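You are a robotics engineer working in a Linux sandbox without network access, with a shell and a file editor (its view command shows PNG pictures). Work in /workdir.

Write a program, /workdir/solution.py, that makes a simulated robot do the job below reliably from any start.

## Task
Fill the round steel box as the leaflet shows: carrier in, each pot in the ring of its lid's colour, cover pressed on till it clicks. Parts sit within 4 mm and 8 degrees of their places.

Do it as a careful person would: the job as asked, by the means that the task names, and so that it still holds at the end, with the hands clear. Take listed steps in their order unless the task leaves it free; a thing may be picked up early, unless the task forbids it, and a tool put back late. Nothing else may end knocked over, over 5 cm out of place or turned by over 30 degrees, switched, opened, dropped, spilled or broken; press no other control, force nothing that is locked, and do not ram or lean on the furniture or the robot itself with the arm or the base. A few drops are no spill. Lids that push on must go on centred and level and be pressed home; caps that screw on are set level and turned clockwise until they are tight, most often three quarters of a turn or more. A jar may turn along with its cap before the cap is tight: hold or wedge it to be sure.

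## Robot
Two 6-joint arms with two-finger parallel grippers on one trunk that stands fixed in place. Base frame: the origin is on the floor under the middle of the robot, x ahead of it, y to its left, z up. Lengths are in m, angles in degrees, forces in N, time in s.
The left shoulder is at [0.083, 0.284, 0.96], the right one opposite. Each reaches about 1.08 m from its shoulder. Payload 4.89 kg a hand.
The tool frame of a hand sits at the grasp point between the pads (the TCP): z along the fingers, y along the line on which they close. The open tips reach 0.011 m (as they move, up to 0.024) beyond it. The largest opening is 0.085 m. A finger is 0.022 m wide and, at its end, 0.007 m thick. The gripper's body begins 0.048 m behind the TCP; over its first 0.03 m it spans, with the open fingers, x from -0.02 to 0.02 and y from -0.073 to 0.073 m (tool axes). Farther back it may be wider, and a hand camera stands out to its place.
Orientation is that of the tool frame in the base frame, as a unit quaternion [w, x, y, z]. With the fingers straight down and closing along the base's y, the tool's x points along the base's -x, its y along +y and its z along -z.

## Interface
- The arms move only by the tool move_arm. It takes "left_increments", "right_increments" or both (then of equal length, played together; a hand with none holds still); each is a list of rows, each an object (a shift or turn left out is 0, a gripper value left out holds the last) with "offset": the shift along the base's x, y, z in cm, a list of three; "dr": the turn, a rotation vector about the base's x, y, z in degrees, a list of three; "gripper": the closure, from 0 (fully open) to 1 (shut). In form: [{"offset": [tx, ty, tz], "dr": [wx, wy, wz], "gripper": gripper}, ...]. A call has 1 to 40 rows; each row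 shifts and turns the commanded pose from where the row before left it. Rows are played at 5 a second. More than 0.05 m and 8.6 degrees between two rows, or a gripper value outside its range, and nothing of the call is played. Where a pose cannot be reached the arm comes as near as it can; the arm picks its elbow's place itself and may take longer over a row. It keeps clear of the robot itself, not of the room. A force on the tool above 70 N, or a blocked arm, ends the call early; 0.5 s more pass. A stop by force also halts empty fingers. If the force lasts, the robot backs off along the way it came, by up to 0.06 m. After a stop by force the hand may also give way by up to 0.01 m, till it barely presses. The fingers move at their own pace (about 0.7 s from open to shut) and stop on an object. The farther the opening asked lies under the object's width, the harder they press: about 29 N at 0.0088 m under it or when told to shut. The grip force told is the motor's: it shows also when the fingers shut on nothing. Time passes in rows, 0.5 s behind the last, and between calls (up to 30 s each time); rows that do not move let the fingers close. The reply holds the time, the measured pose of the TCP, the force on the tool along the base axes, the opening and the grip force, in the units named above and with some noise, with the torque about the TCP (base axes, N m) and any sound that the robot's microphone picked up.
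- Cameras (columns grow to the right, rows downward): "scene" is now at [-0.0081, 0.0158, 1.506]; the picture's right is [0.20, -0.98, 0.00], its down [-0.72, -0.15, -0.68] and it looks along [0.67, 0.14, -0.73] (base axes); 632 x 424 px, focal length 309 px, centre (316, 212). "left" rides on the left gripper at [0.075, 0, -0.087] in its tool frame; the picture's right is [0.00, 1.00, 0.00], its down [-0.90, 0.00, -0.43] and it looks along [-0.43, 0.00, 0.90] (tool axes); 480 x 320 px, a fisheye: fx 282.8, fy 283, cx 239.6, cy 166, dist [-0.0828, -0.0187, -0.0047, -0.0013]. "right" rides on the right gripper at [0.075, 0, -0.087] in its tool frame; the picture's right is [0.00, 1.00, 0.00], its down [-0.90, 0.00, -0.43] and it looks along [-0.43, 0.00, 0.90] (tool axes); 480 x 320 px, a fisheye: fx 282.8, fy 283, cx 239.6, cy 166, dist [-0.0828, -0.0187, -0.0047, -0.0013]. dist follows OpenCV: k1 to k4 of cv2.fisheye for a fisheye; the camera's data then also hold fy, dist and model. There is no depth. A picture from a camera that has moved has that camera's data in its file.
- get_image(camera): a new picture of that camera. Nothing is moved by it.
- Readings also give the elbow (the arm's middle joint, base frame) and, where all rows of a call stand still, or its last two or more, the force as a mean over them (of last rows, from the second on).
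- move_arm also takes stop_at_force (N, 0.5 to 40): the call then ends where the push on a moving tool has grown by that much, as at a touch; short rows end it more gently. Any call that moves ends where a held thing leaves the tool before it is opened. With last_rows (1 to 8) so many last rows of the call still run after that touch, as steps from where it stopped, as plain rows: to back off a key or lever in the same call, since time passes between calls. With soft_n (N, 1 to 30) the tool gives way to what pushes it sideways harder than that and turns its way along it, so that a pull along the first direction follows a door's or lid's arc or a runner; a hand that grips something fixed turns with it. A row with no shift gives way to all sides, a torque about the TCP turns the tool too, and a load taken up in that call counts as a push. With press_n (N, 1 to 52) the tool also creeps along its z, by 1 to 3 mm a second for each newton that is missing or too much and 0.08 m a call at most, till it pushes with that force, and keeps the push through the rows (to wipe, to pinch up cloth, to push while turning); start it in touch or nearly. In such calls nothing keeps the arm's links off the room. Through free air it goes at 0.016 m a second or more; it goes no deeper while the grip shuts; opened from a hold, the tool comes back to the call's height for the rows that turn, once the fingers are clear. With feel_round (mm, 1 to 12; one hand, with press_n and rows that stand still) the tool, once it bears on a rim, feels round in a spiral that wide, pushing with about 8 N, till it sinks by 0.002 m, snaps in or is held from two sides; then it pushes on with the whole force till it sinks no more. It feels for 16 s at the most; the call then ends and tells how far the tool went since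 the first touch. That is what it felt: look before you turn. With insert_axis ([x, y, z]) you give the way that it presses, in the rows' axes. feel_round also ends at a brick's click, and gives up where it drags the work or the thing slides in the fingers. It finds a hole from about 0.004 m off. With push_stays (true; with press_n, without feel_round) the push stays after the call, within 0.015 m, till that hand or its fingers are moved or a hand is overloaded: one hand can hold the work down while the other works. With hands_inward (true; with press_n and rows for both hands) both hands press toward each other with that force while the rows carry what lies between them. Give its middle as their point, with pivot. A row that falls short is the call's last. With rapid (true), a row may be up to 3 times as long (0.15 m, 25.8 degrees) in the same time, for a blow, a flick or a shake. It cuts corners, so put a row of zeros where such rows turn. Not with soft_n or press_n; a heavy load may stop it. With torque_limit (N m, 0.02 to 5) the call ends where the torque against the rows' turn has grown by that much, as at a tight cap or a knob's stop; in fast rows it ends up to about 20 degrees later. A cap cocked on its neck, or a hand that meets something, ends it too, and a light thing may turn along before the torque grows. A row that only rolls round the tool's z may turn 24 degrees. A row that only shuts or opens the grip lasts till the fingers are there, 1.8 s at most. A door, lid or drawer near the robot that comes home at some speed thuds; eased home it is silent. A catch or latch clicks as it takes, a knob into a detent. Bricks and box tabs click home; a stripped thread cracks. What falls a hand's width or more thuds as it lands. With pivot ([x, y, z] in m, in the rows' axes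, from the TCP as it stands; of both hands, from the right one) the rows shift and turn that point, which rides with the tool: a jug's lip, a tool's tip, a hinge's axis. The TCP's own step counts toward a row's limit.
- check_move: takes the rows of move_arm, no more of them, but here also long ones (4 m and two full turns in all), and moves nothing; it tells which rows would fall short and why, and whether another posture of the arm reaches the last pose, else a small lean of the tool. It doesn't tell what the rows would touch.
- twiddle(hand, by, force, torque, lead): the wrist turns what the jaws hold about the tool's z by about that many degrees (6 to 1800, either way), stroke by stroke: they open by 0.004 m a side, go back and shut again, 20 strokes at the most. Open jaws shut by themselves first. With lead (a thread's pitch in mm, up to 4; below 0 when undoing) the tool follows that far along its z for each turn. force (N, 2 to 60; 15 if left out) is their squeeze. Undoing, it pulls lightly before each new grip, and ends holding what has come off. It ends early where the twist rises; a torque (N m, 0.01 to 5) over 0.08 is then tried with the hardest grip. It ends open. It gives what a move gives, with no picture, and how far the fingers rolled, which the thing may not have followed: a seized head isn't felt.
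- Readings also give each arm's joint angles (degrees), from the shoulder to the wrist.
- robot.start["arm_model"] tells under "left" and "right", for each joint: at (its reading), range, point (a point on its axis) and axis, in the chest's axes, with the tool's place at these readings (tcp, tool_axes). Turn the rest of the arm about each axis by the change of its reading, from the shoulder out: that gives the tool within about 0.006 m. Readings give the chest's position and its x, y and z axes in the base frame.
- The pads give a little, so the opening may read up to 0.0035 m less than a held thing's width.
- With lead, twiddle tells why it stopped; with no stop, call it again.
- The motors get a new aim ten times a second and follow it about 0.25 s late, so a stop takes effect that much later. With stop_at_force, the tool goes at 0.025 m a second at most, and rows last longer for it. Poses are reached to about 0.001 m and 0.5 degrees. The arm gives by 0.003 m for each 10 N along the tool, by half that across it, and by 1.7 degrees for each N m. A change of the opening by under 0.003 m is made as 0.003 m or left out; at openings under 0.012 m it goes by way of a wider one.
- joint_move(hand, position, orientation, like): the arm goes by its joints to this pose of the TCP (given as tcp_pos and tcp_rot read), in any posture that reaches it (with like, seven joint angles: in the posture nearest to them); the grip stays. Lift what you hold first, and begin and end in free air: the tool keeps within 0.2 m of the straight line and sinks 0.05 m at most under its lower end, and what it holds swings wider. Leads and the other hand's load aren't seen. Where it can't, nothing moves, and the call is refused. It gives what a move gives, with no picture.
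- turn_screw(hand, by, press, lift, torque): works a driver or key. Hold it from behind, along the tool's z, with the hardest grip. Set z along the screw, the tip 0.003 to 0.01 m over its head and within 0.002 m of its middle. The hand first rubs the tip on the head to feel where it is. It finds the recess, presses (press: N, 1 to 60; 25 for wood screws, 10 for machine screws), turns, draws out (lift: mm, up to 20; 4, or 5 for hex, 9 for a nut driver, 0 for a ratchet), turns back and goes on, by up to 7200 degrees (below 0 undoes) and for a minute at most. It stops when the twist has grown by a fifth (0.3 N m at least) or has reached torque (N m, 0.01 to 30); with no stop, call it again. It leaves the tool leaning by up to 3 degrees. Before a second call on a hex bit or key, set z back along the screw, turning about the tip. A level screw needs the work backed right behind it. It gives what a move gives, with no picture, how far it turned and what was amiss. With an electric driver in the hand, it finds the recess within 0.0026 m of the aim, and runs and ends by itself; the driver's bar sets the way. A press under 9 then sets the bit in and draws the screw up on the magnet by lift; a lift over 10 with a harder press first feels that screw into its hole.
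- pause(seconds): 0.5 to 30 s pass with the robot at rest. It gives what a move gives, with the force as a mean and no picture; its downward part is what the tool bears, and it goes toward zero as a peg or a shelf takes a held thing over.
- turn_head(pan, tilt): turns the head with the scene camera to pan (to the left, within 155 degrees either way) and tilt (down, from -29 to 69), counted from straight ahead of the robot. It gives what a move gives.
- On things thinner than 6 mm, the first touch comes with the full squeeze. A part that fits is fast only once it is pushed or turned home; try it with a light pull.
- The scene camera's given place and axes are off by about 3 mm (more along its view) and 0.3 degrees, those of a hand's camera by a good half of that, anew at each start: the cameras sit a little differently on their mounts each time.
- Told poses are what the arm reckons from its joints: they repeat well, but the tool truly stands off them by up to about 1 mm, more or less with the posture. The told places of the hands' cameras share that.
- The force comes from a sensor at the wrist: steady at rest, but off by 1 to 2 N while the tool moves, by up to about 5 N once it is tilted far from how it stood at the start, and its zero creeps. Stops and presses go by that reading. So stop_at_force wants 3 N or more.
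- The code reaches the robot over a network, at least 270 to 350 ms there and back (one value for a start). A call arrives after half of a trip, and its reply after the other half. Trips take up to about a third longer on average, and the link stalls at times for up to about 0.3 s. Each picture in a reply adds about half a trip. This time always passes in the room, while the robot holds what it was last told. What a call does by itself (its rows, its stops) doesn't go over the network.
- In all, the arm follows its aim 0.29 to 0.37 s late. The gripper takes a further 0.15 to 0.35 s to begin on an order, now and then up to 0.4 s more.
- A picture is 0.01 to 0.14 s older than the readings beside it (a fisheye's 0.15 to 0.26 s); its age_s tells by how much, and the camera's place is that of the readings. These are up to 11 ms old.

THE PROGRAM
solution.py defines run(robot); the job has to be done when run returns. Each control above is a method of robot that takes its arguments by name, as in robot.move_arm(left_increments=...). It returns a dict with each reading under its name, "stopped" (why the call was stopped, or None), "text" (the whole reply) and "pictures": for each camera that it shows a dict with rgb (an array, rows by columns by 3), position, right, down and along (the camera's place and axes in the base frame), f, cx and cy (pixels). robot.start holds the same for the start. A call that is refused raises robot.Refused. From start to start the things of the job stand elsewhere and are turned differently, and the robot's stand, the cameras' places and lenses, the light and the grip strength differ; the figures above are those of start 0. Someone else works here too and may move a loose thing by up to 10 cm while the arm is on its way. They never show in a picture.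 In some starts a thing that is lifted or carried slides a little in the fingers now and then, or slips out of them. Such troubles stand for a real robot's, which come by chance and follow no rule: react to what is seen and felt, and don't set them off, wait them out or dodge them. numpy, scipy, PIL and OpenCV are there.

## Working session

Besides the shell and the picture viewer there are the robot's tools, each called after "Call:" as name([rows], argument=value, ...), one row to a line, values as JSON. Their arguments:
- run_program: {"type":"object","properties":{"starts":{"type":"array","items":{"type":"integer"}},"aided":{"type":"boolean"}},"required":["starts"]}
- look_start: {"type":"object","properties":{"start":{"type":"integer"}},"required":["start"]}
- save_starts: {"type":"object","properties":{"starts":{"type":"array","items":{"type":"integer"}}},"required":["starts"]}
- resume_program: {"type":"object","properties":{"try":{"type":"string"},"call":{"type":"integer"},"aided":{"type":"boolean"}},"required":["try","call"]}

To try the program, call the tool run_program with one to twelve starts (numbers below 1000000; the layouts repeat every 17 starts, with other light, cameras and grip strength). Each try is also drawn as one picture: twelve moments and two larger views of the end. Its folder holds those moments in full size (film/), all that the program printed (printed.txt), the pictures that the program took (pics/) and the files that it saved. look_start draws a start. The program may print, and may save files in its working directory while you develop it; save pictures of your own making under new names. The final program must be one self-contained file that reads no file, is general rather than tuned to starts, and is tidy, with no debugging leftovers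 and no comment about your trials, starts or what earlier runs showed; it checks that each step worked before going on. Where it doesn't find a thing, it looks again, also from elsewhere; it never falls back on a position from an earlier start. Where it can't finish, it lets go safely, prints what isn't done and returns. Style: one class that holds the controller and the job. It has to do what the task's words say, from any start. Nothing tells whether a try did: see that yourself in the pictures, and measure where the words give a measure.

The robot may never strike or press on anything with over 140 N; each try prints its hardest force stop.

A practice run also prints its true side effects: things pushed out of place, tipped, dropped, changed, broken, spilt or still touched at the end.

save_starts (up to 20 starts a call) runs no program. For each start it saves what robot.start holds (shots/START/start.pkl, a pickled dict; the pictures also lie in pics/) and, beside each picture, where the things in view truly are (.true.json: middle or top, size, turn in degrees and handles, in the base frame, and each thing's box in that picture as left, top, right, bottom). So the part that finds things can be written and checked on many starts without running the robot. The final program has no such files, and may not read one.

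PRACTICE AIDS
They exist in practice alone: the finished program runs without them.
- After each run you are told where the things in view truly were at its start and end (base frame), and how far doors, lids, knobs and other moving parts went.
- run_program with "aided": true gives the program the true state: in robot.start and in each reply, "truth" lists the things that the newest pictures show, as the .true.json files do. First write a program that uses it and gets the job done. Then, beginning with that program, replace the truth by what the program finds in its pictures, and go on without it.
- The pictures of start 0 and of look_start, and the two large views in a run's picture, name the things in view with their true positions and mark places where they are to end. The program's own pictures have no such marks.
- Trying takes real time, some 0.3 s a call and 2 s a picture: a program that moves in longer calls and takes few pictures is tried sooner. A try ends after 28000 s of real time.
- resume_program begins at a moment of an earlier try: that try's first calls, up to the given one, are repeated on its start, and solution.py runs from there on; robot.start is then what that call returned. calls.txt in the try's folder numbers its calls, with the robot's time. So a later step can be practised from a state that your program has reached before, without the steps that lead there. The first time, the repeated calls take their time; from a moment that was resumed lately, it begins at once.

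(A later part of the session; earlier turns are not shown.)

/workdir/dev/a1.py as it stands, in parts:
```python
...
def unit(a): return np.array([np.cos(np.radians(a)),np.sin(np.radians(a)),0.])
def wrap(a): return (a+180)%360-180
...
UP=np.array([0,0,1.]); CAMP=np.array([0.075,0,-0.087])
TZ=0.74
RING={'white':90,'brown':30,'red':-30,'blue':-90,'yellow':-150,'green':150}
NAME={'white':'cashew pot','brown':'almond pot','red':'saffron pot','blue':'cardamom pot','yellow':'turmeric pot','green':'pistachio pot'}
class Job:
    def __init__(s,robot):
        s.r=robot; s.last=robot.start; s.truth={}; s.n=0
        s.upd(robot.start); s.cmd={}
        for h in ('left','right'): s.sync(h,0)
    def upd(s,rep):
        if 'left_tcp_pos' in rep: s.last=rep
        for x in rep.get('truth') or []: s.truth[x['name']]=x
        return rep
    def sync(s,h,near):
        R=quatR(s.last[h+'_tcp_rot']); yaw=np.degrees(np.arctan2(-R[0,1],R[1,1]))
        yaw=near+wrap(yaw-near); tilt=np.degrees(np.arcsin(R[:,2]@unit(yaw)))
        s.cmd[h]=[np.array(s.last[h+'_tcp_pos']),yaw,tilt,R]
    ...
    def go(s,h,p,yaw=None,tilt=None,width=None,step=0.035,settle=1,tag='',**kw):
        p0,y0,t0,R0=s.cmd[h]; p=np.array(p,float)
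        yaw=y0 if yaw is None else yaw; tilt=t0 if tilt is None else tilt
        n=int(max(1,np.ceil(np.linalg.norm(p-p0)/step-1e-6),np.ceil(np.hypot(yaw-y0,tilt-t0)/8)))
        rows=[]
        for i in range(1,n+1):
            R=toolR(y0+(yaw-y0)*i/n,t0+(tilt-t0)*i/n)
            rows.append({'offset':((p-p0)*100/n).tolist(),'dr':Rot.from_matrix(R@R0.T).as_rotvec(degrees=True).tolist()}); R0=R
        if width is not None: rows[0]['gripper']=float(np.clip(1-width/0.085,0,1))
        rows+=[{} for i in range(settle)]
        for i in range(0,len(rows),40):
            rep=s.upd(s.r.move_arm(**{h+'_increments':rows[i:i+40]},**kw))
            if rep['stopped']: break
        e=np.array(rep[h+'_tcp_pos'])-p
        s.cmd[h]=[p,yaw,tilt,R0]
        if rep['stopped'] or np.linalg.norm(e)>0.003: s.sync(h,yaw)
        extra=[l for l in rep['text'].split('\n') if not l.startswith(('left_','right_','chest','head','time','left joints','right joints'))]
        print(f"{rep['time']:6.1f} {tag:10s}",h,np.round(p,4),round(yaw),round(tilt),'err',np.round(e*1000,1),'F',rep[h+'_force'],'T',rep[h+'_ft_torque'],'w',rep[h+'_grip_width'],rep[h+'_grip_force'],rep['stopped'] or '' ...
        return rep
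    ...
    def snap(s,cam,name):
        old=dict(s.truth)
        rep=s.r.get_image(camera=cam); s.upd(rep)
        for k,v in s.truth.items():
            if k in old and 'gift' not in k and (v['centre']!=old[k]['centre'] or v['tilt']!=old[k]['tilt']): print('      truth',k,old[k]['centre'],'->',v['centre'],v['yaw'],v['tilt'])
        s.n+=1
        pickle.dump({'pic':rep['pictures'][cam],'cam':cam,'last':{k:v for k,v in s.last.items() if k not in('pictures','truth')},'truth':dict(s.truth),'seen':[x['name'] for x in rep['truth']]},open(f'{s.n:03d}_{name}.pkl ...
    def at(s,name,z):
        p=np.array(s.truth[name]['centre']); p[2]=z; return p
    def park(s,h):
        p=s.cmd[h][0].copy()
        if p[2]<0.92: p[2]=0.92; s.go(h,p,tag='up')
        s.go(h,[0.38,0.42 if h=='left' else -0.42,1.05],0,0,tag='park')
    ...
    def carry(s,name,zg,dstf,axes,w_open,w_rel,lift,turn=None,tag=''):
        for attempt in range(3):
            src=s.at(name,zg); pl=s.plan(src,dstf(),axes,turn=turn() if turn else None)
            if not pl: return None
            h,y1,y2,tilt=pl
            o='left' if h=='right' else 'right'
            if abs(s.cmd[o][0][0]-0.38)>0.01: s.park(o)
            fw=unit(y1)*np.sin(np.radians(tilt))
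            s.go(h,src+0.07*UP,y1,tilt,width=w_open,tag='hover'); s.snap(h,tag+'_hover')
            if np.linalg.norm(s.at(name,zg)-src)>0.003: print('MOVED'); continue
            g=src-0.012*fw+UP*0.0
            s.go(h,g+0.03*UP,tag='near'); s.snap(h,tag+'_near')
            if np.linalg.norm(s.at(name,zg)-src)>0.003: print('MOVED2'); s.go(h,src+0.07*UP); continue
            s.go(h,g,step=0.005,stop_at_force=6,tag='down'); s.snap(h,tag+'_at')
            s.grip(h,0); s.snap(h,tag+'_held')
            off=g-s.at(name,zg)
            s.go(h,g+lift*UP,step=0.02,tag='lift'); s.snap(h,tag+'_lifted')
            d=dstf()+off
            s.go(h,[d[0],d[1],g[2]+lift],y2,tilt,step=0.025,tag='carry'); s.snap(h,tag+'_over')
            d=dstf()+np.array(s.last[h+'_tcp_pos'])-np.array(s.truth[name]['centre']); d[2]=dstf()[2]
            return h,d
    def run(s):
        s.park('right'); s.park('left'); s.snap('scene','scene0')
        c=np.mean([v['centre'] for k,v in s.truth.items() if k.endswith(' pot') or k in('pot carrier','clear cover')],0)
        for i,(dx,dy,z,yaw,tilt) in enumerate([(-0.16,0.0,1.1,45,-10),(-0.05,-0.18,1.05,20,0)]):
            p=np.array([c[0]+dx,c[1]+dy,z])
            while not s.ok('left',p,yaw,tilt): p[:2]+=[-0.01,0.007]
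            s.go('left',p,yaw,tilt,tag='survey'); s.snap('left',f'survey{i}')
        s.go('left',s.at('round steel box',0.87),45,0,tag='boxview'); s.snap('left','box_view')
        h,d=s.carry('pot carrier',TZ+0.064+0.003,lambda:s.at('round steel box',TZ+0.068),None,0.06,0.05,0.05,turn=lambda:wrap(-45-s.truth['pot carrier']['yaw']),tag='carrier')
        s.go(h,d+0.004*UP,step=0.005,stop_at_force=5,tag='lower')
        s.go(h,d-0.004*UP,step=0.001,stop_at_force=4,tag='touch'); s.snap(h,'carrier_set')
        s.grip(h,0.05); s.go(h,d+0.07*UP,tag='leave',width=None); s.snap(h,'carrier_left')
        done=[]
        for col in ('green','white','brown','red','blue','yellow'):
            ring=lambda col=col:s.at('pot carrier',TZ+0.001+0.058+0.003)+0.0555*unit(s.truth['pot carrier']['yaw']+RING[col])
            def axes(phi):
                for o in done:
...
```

View /workdir/m0.png

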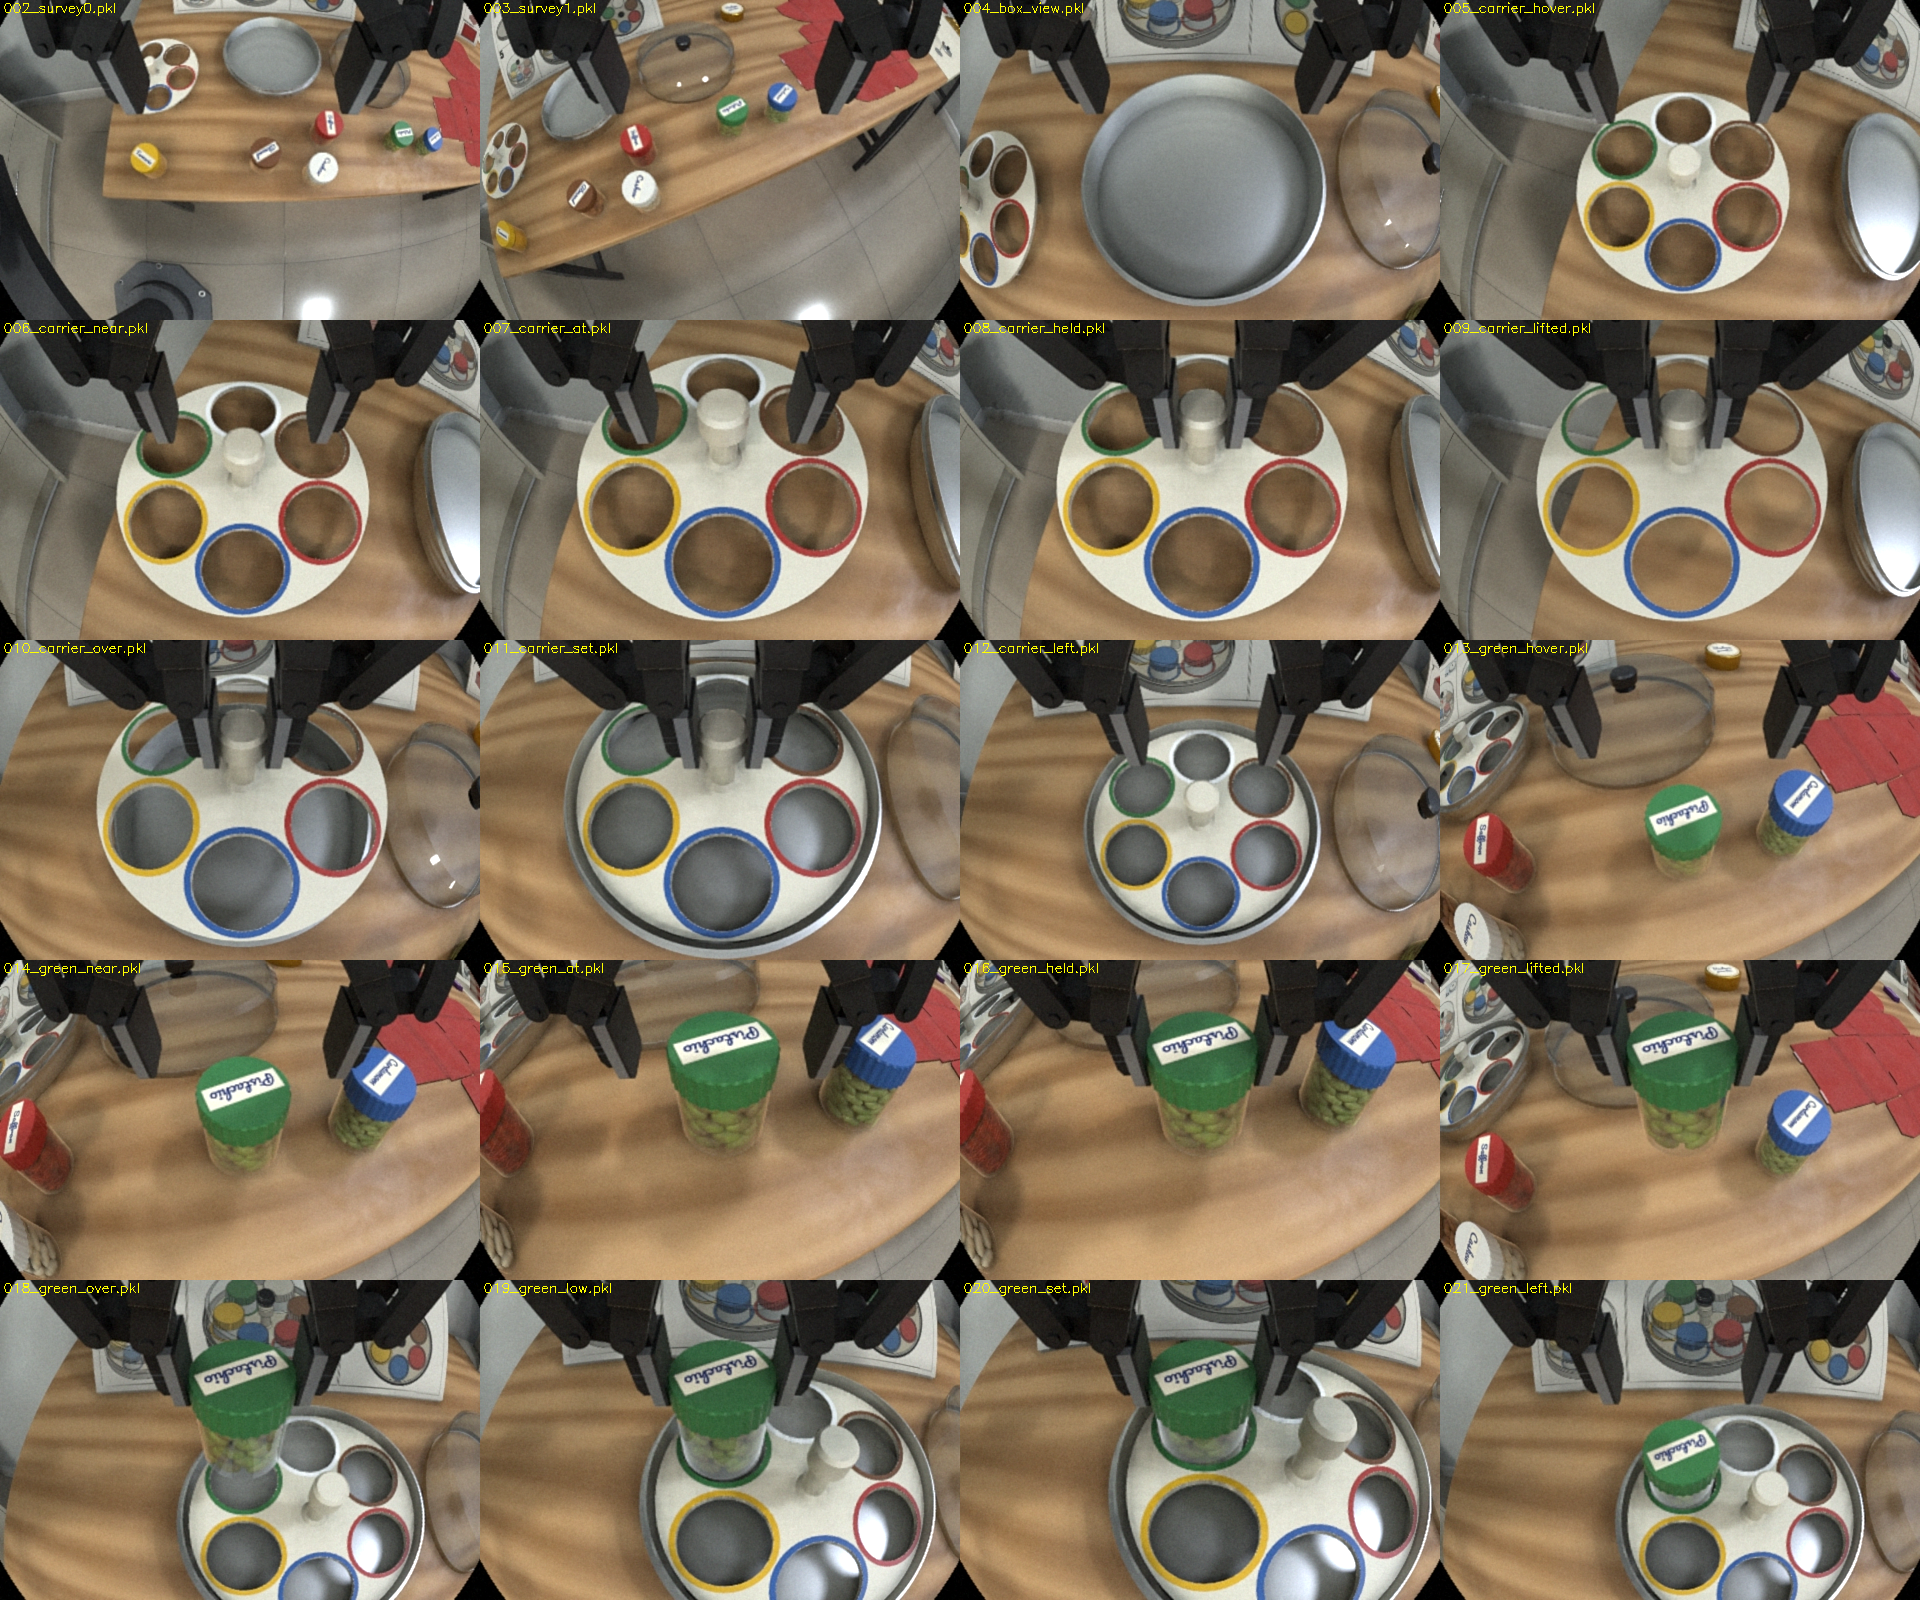

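View /workdir/m1.png

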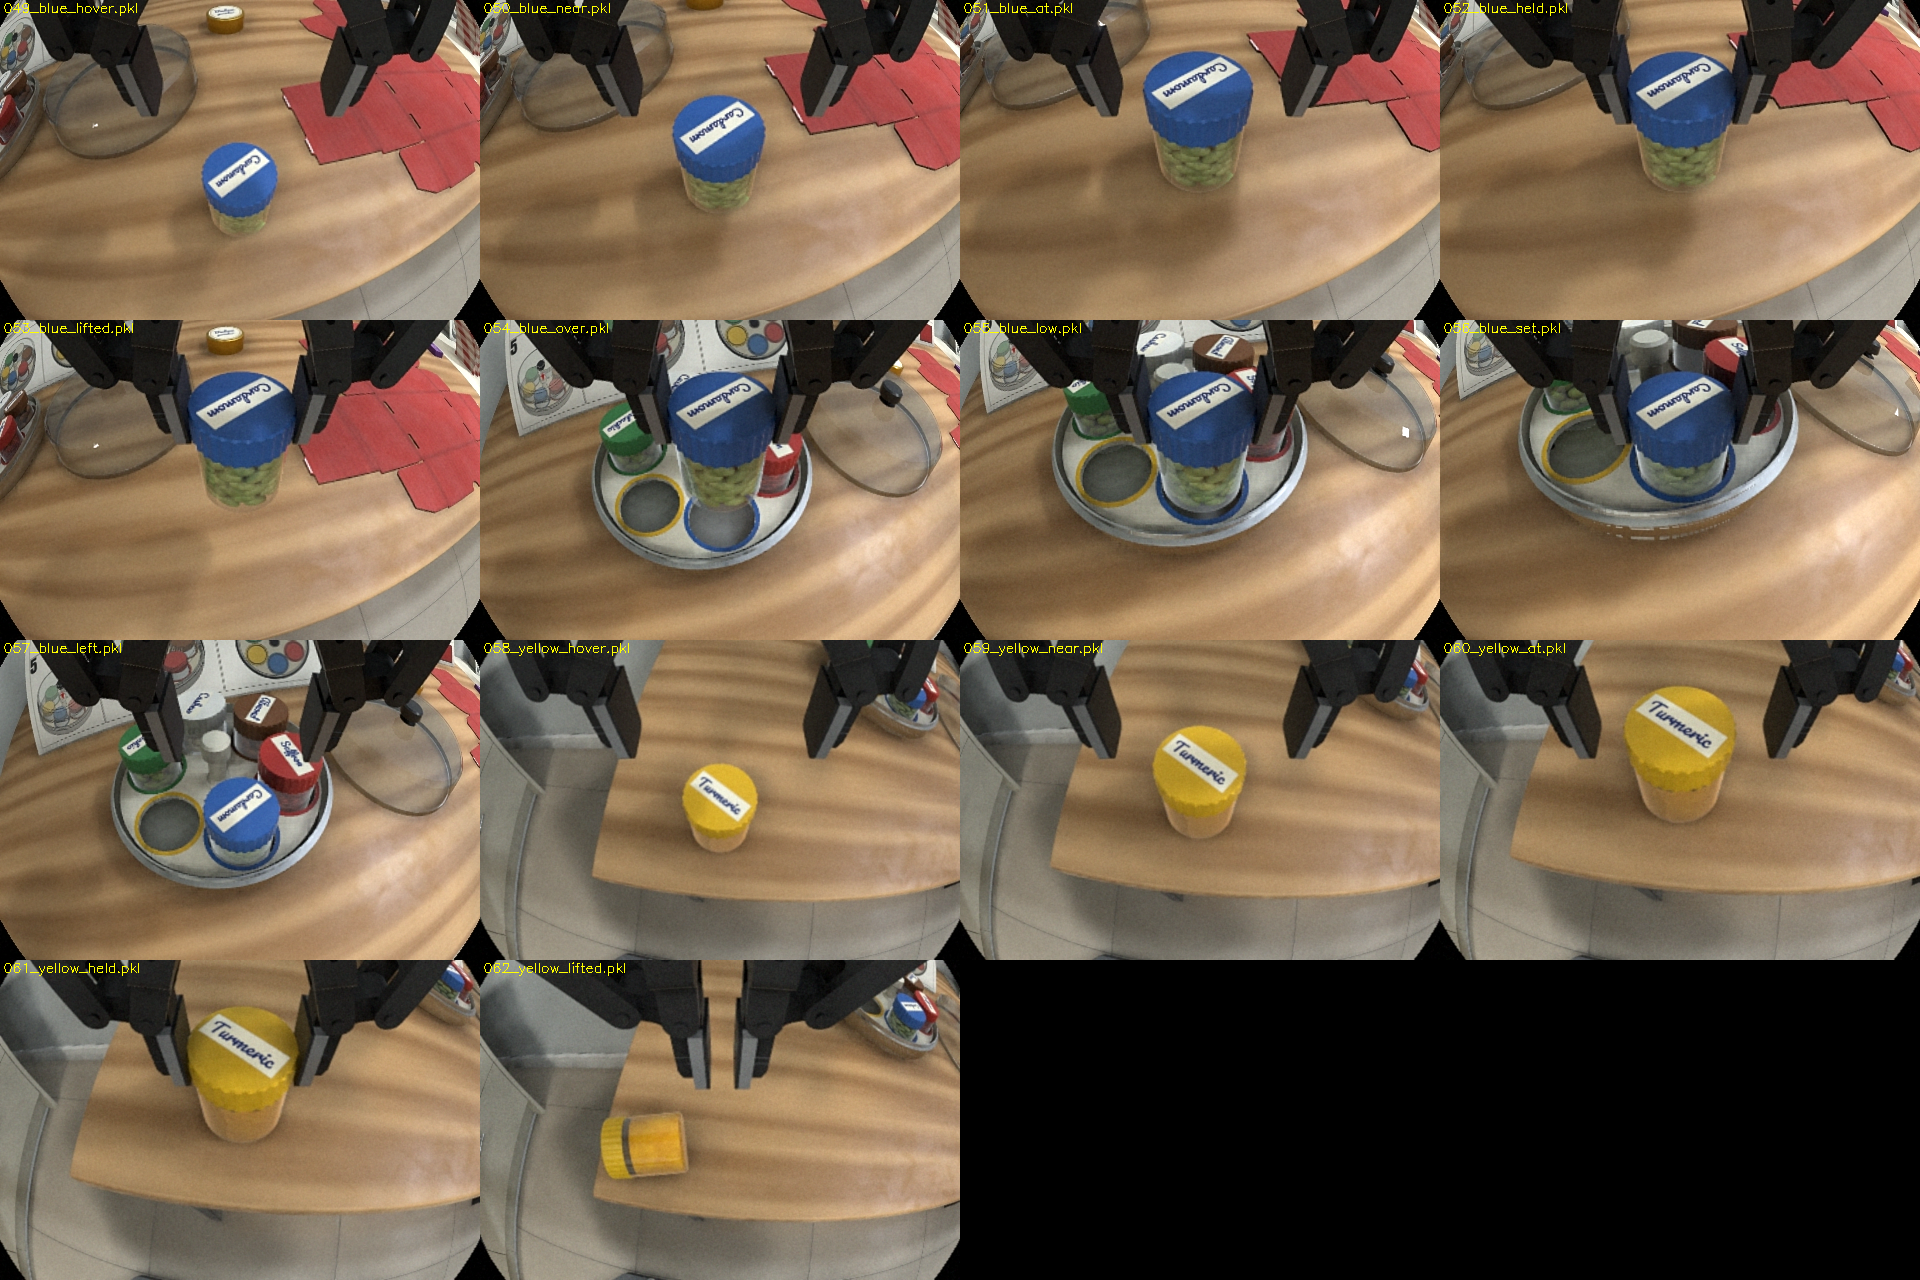

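```bash
cd /workdir; python3 - <<'EOF'
s=open('dev/a1.py').read()
s=s.replace("""        s.cmd[h]=[p,yaw,tilt,R0]
        if rep['stopped'] or np.linalg.norm(e)>0.003: s.sync(h,yaw)""","""        s.cmd[h]=[p+0.4*e,yaw,tilt,R0]
        if rep['stopped'] or np.linalg.norm(e)>0.003: s.sync(h,yaw)""")
s=s.replace("""'right joints'))]""","""'right joints','stopped in'))]""")
s=s.replace("rep['stopped'] or '',extra","(rep['stopped'] or '')[:70],extra")
s=s.replace("""        return rep
    def grip(""","""        if rep['stopped'] and 'left the tool' in rep['stopped']: raise Lost(h)
        return rep
    def grip(""")
s=s.replace("class Job:","class Lost(Exception): pass\nclass Job:")
s=s.replace("(v['centre']!=old[k]['centre'] or v['tilt']!=old[k]['tilt']): print('      truth',k,old[k]['centre'],'->',v['centre'],v['yaw'],v['tilt'])","(np.abs(np.subtract(v['centre'],old[k]['centre'])).max()>0.0015 or v['tilt']!=old[k]['tilt']): print('      truth',k,old[k]['centre'],'->',v['centre'],v['yaw'],v['tilt'])")
i=s.index("        h,d=s.carry('pot carrier'")
s=s[:i]+'''        s.done=[]
        for step,name in [(s.do_carrier,'pot carrier')]+[(lambda c=c:s.do_pot(c),NAME[c]) for c in ('green','white','brown','red','blue','yellow')]+[(s.do_cover,'clear cover')]:
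            for attempt in range(3):
                try: step(); break
                except Lost as e:
                    h=e.args[0]; print('LOST',name); s.grip(h,0.085); s.snap(h,'lost'); s.go(h,s.cmd[h][0]*[1,1,0]+0.95*UP); s.snap(h,'lost2'); s.snap('scene','lost3')
                    print('LOSTAT',s.truth[name])
                    if s.truth[name]['tilt']>3: break
        s.park('left'); s.park('right')
        s.snap('scene','scene1')
    def inhand(s,h,name,tag):
        print('   inhand',tag,np.round((np.array(s.truth[name]['centre'])-s.last[h+'_tcp_pos'])*1000,1),s.truth[name]['tilt'],s.truth[name]['yaw']-round(s.cmd[h][1]))
    def do_carrier(s):
        h,d=s.carry('pot carrier',TZ+0.064+0.001,lambda:s.at('round steel box',TZ+0.069),None,0.06,0.05,0.05,turn=lambda:wrap(-45-s.truth['pot carrier']['yaw']),tag='carrier')
        s.go(h,d+0.004*UP,step=0.005,stop_at_force=5,tag='lower')
        s.go(h,d-0.004*UP,step=0.001,stop_at_force=4,tag='touch'); s.snap(h,'carrier_set'); s.inhand(h,'pot carrier','set')
        s.grip(h,0.05); s.go(h,d+0.07*UP,tag='leave',width=None); s.snap(h,'carrier_left')
    def do_pot(s,col):
        ring=lambda col=col:s.at('pot carrier',TZ+0.004+0.058+0.0)+0.0555*unit(s.truth['pot carrier']['yaw']+RING[col])
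        def axes(phi):
            for o in s.done:
                v=ring(o)-ring()
                if np.linalg.norm(v)<0.07 and abs(v@unit(phi))/np.linalg.norm(v)>np.cos(np.radians(50)): return False
            return True
        r=s.carry(NAME[col],TZ+0.058+0.0,ring,axes,0.075,0.055,0.075,tag=col)
        if r is None: print('NO PLAN',col); return
        h,d=r
        s.go(h,d+0.028*UP,step=0.005,stop_at_force=5,tag='lower0'); s.snap(h,col+'_low'); s.inhand(h,NAME[col],'low')
        rep=s.go(h,d+0.003*UP,step=0.003,stop_at_force=5,tag='lower')
        if not rep['stopped']: s.go(h,d-0.004*UP,step=0.001,stop_at_force=4,tag='touch')
        s.grip(h,0.055); s.go(h,d+0.07*UP,step=0.02,tag='leave'); s.snap(h,col+'_left'); s.done.append(col)
        print('   placed',col,np.round((np.array(s.truth[NAME[col]]['centre'])-ring())*1000,1),s.truth[NAME[col]]['tilt'])
    def do_cover(s):
        r=s.carry('clear cover',TZ+0.069+0.006,lambda:s.at('round steel box',TZ+0.075+0.028),None,0.06,0.05,0.075,tag='cover')
        if r:
            h,d=r
            s.go(h,d+0.015*UP,step=0.005,stop_at_force=5,tag='lower0'); s.snap(h,'cover_low'); s.inhand(h,'clear cover','low')
            s.go(h,d-0.01*UP,step=0.001,stop_at_force=4,tag='touch'); s.snap(h,'cover_touch'); print(s.truth['clear cover'])
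            for i in range(10):
                rep=s.go(h,s.cmd[h][0]-0.002*UP,step=0.001,settle=3,tag='press')
                if abs(rep[h+'_force'][2])>35: break
            s.snap(h,'cover_pressed'); print(s.truth['clear cover'])
            s.grip(h,0.05); s.go(h,d+0.06*UP,step=0.02,tag='leave'); s.snap(h,'cover_left'); print(s.truth['clear cover'],s.truth['round steel box'])
def run(robot): Job(robot).run()
'''
s=s.replace("s.snap(h,tag+'_held')","s.snap(h,tag+'_held'); s.inhand(h,name,'held')").replace("s.snap(h,tag+'_lifted')","s.snap(h,tag+'_lifted'); s.inhand(h,name,'lifted')").replace("s.snap(h,tag+'_over')","s.snap(h,tag+'_over'); s.inhand(h,name,'over')")
s=s.replace("s.go(h,g+0.03*UP,tag='near'); s.snap(h,tag+'_near')\n","s.go(h,g+0.03*UP,tag='near')\n")
s=s.replace("            if np.linalg.norm(s.at(name,zg)-src)>0.003: print('MOVED2'); s.go(h,src+0.07*UP); continue\n","")
s=s.replace("s.snap(h,tag+'_at')\n","s.snap(h,tag+'_at')\n            if np.linalg.norm(s.at(name,zg)-src)>0.003: print('MOVED2'); s.go(h,src+0.07*UP); continue\n")
s=s.replace("            d=dstf()+np.array(s.last[h+'_tcp_pos'])-np.array(s.truth[name]['centre']); d[2]=dstf()[2]\n","            d=dstf()+np.array(s.last[h+'_tcp_pos'])-np.array(s.truth[name]['centre']); d[2]=dstf()[2]+s.last[h+'_tcp_pos'][2]-s.truth[name]['foot_top_z'][0]-(zg-TZ)\n            if np.linalg.norm((d-s.cmd[h][0])[:2])>0.003: print('ADJUST'); s.go(h,[d[0],d[1],g[2]+lift])\n")
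open('dev/a2.py','w').write(s)
EOF
cp dev/a2.py solution.py
```

```text
(no output)
```

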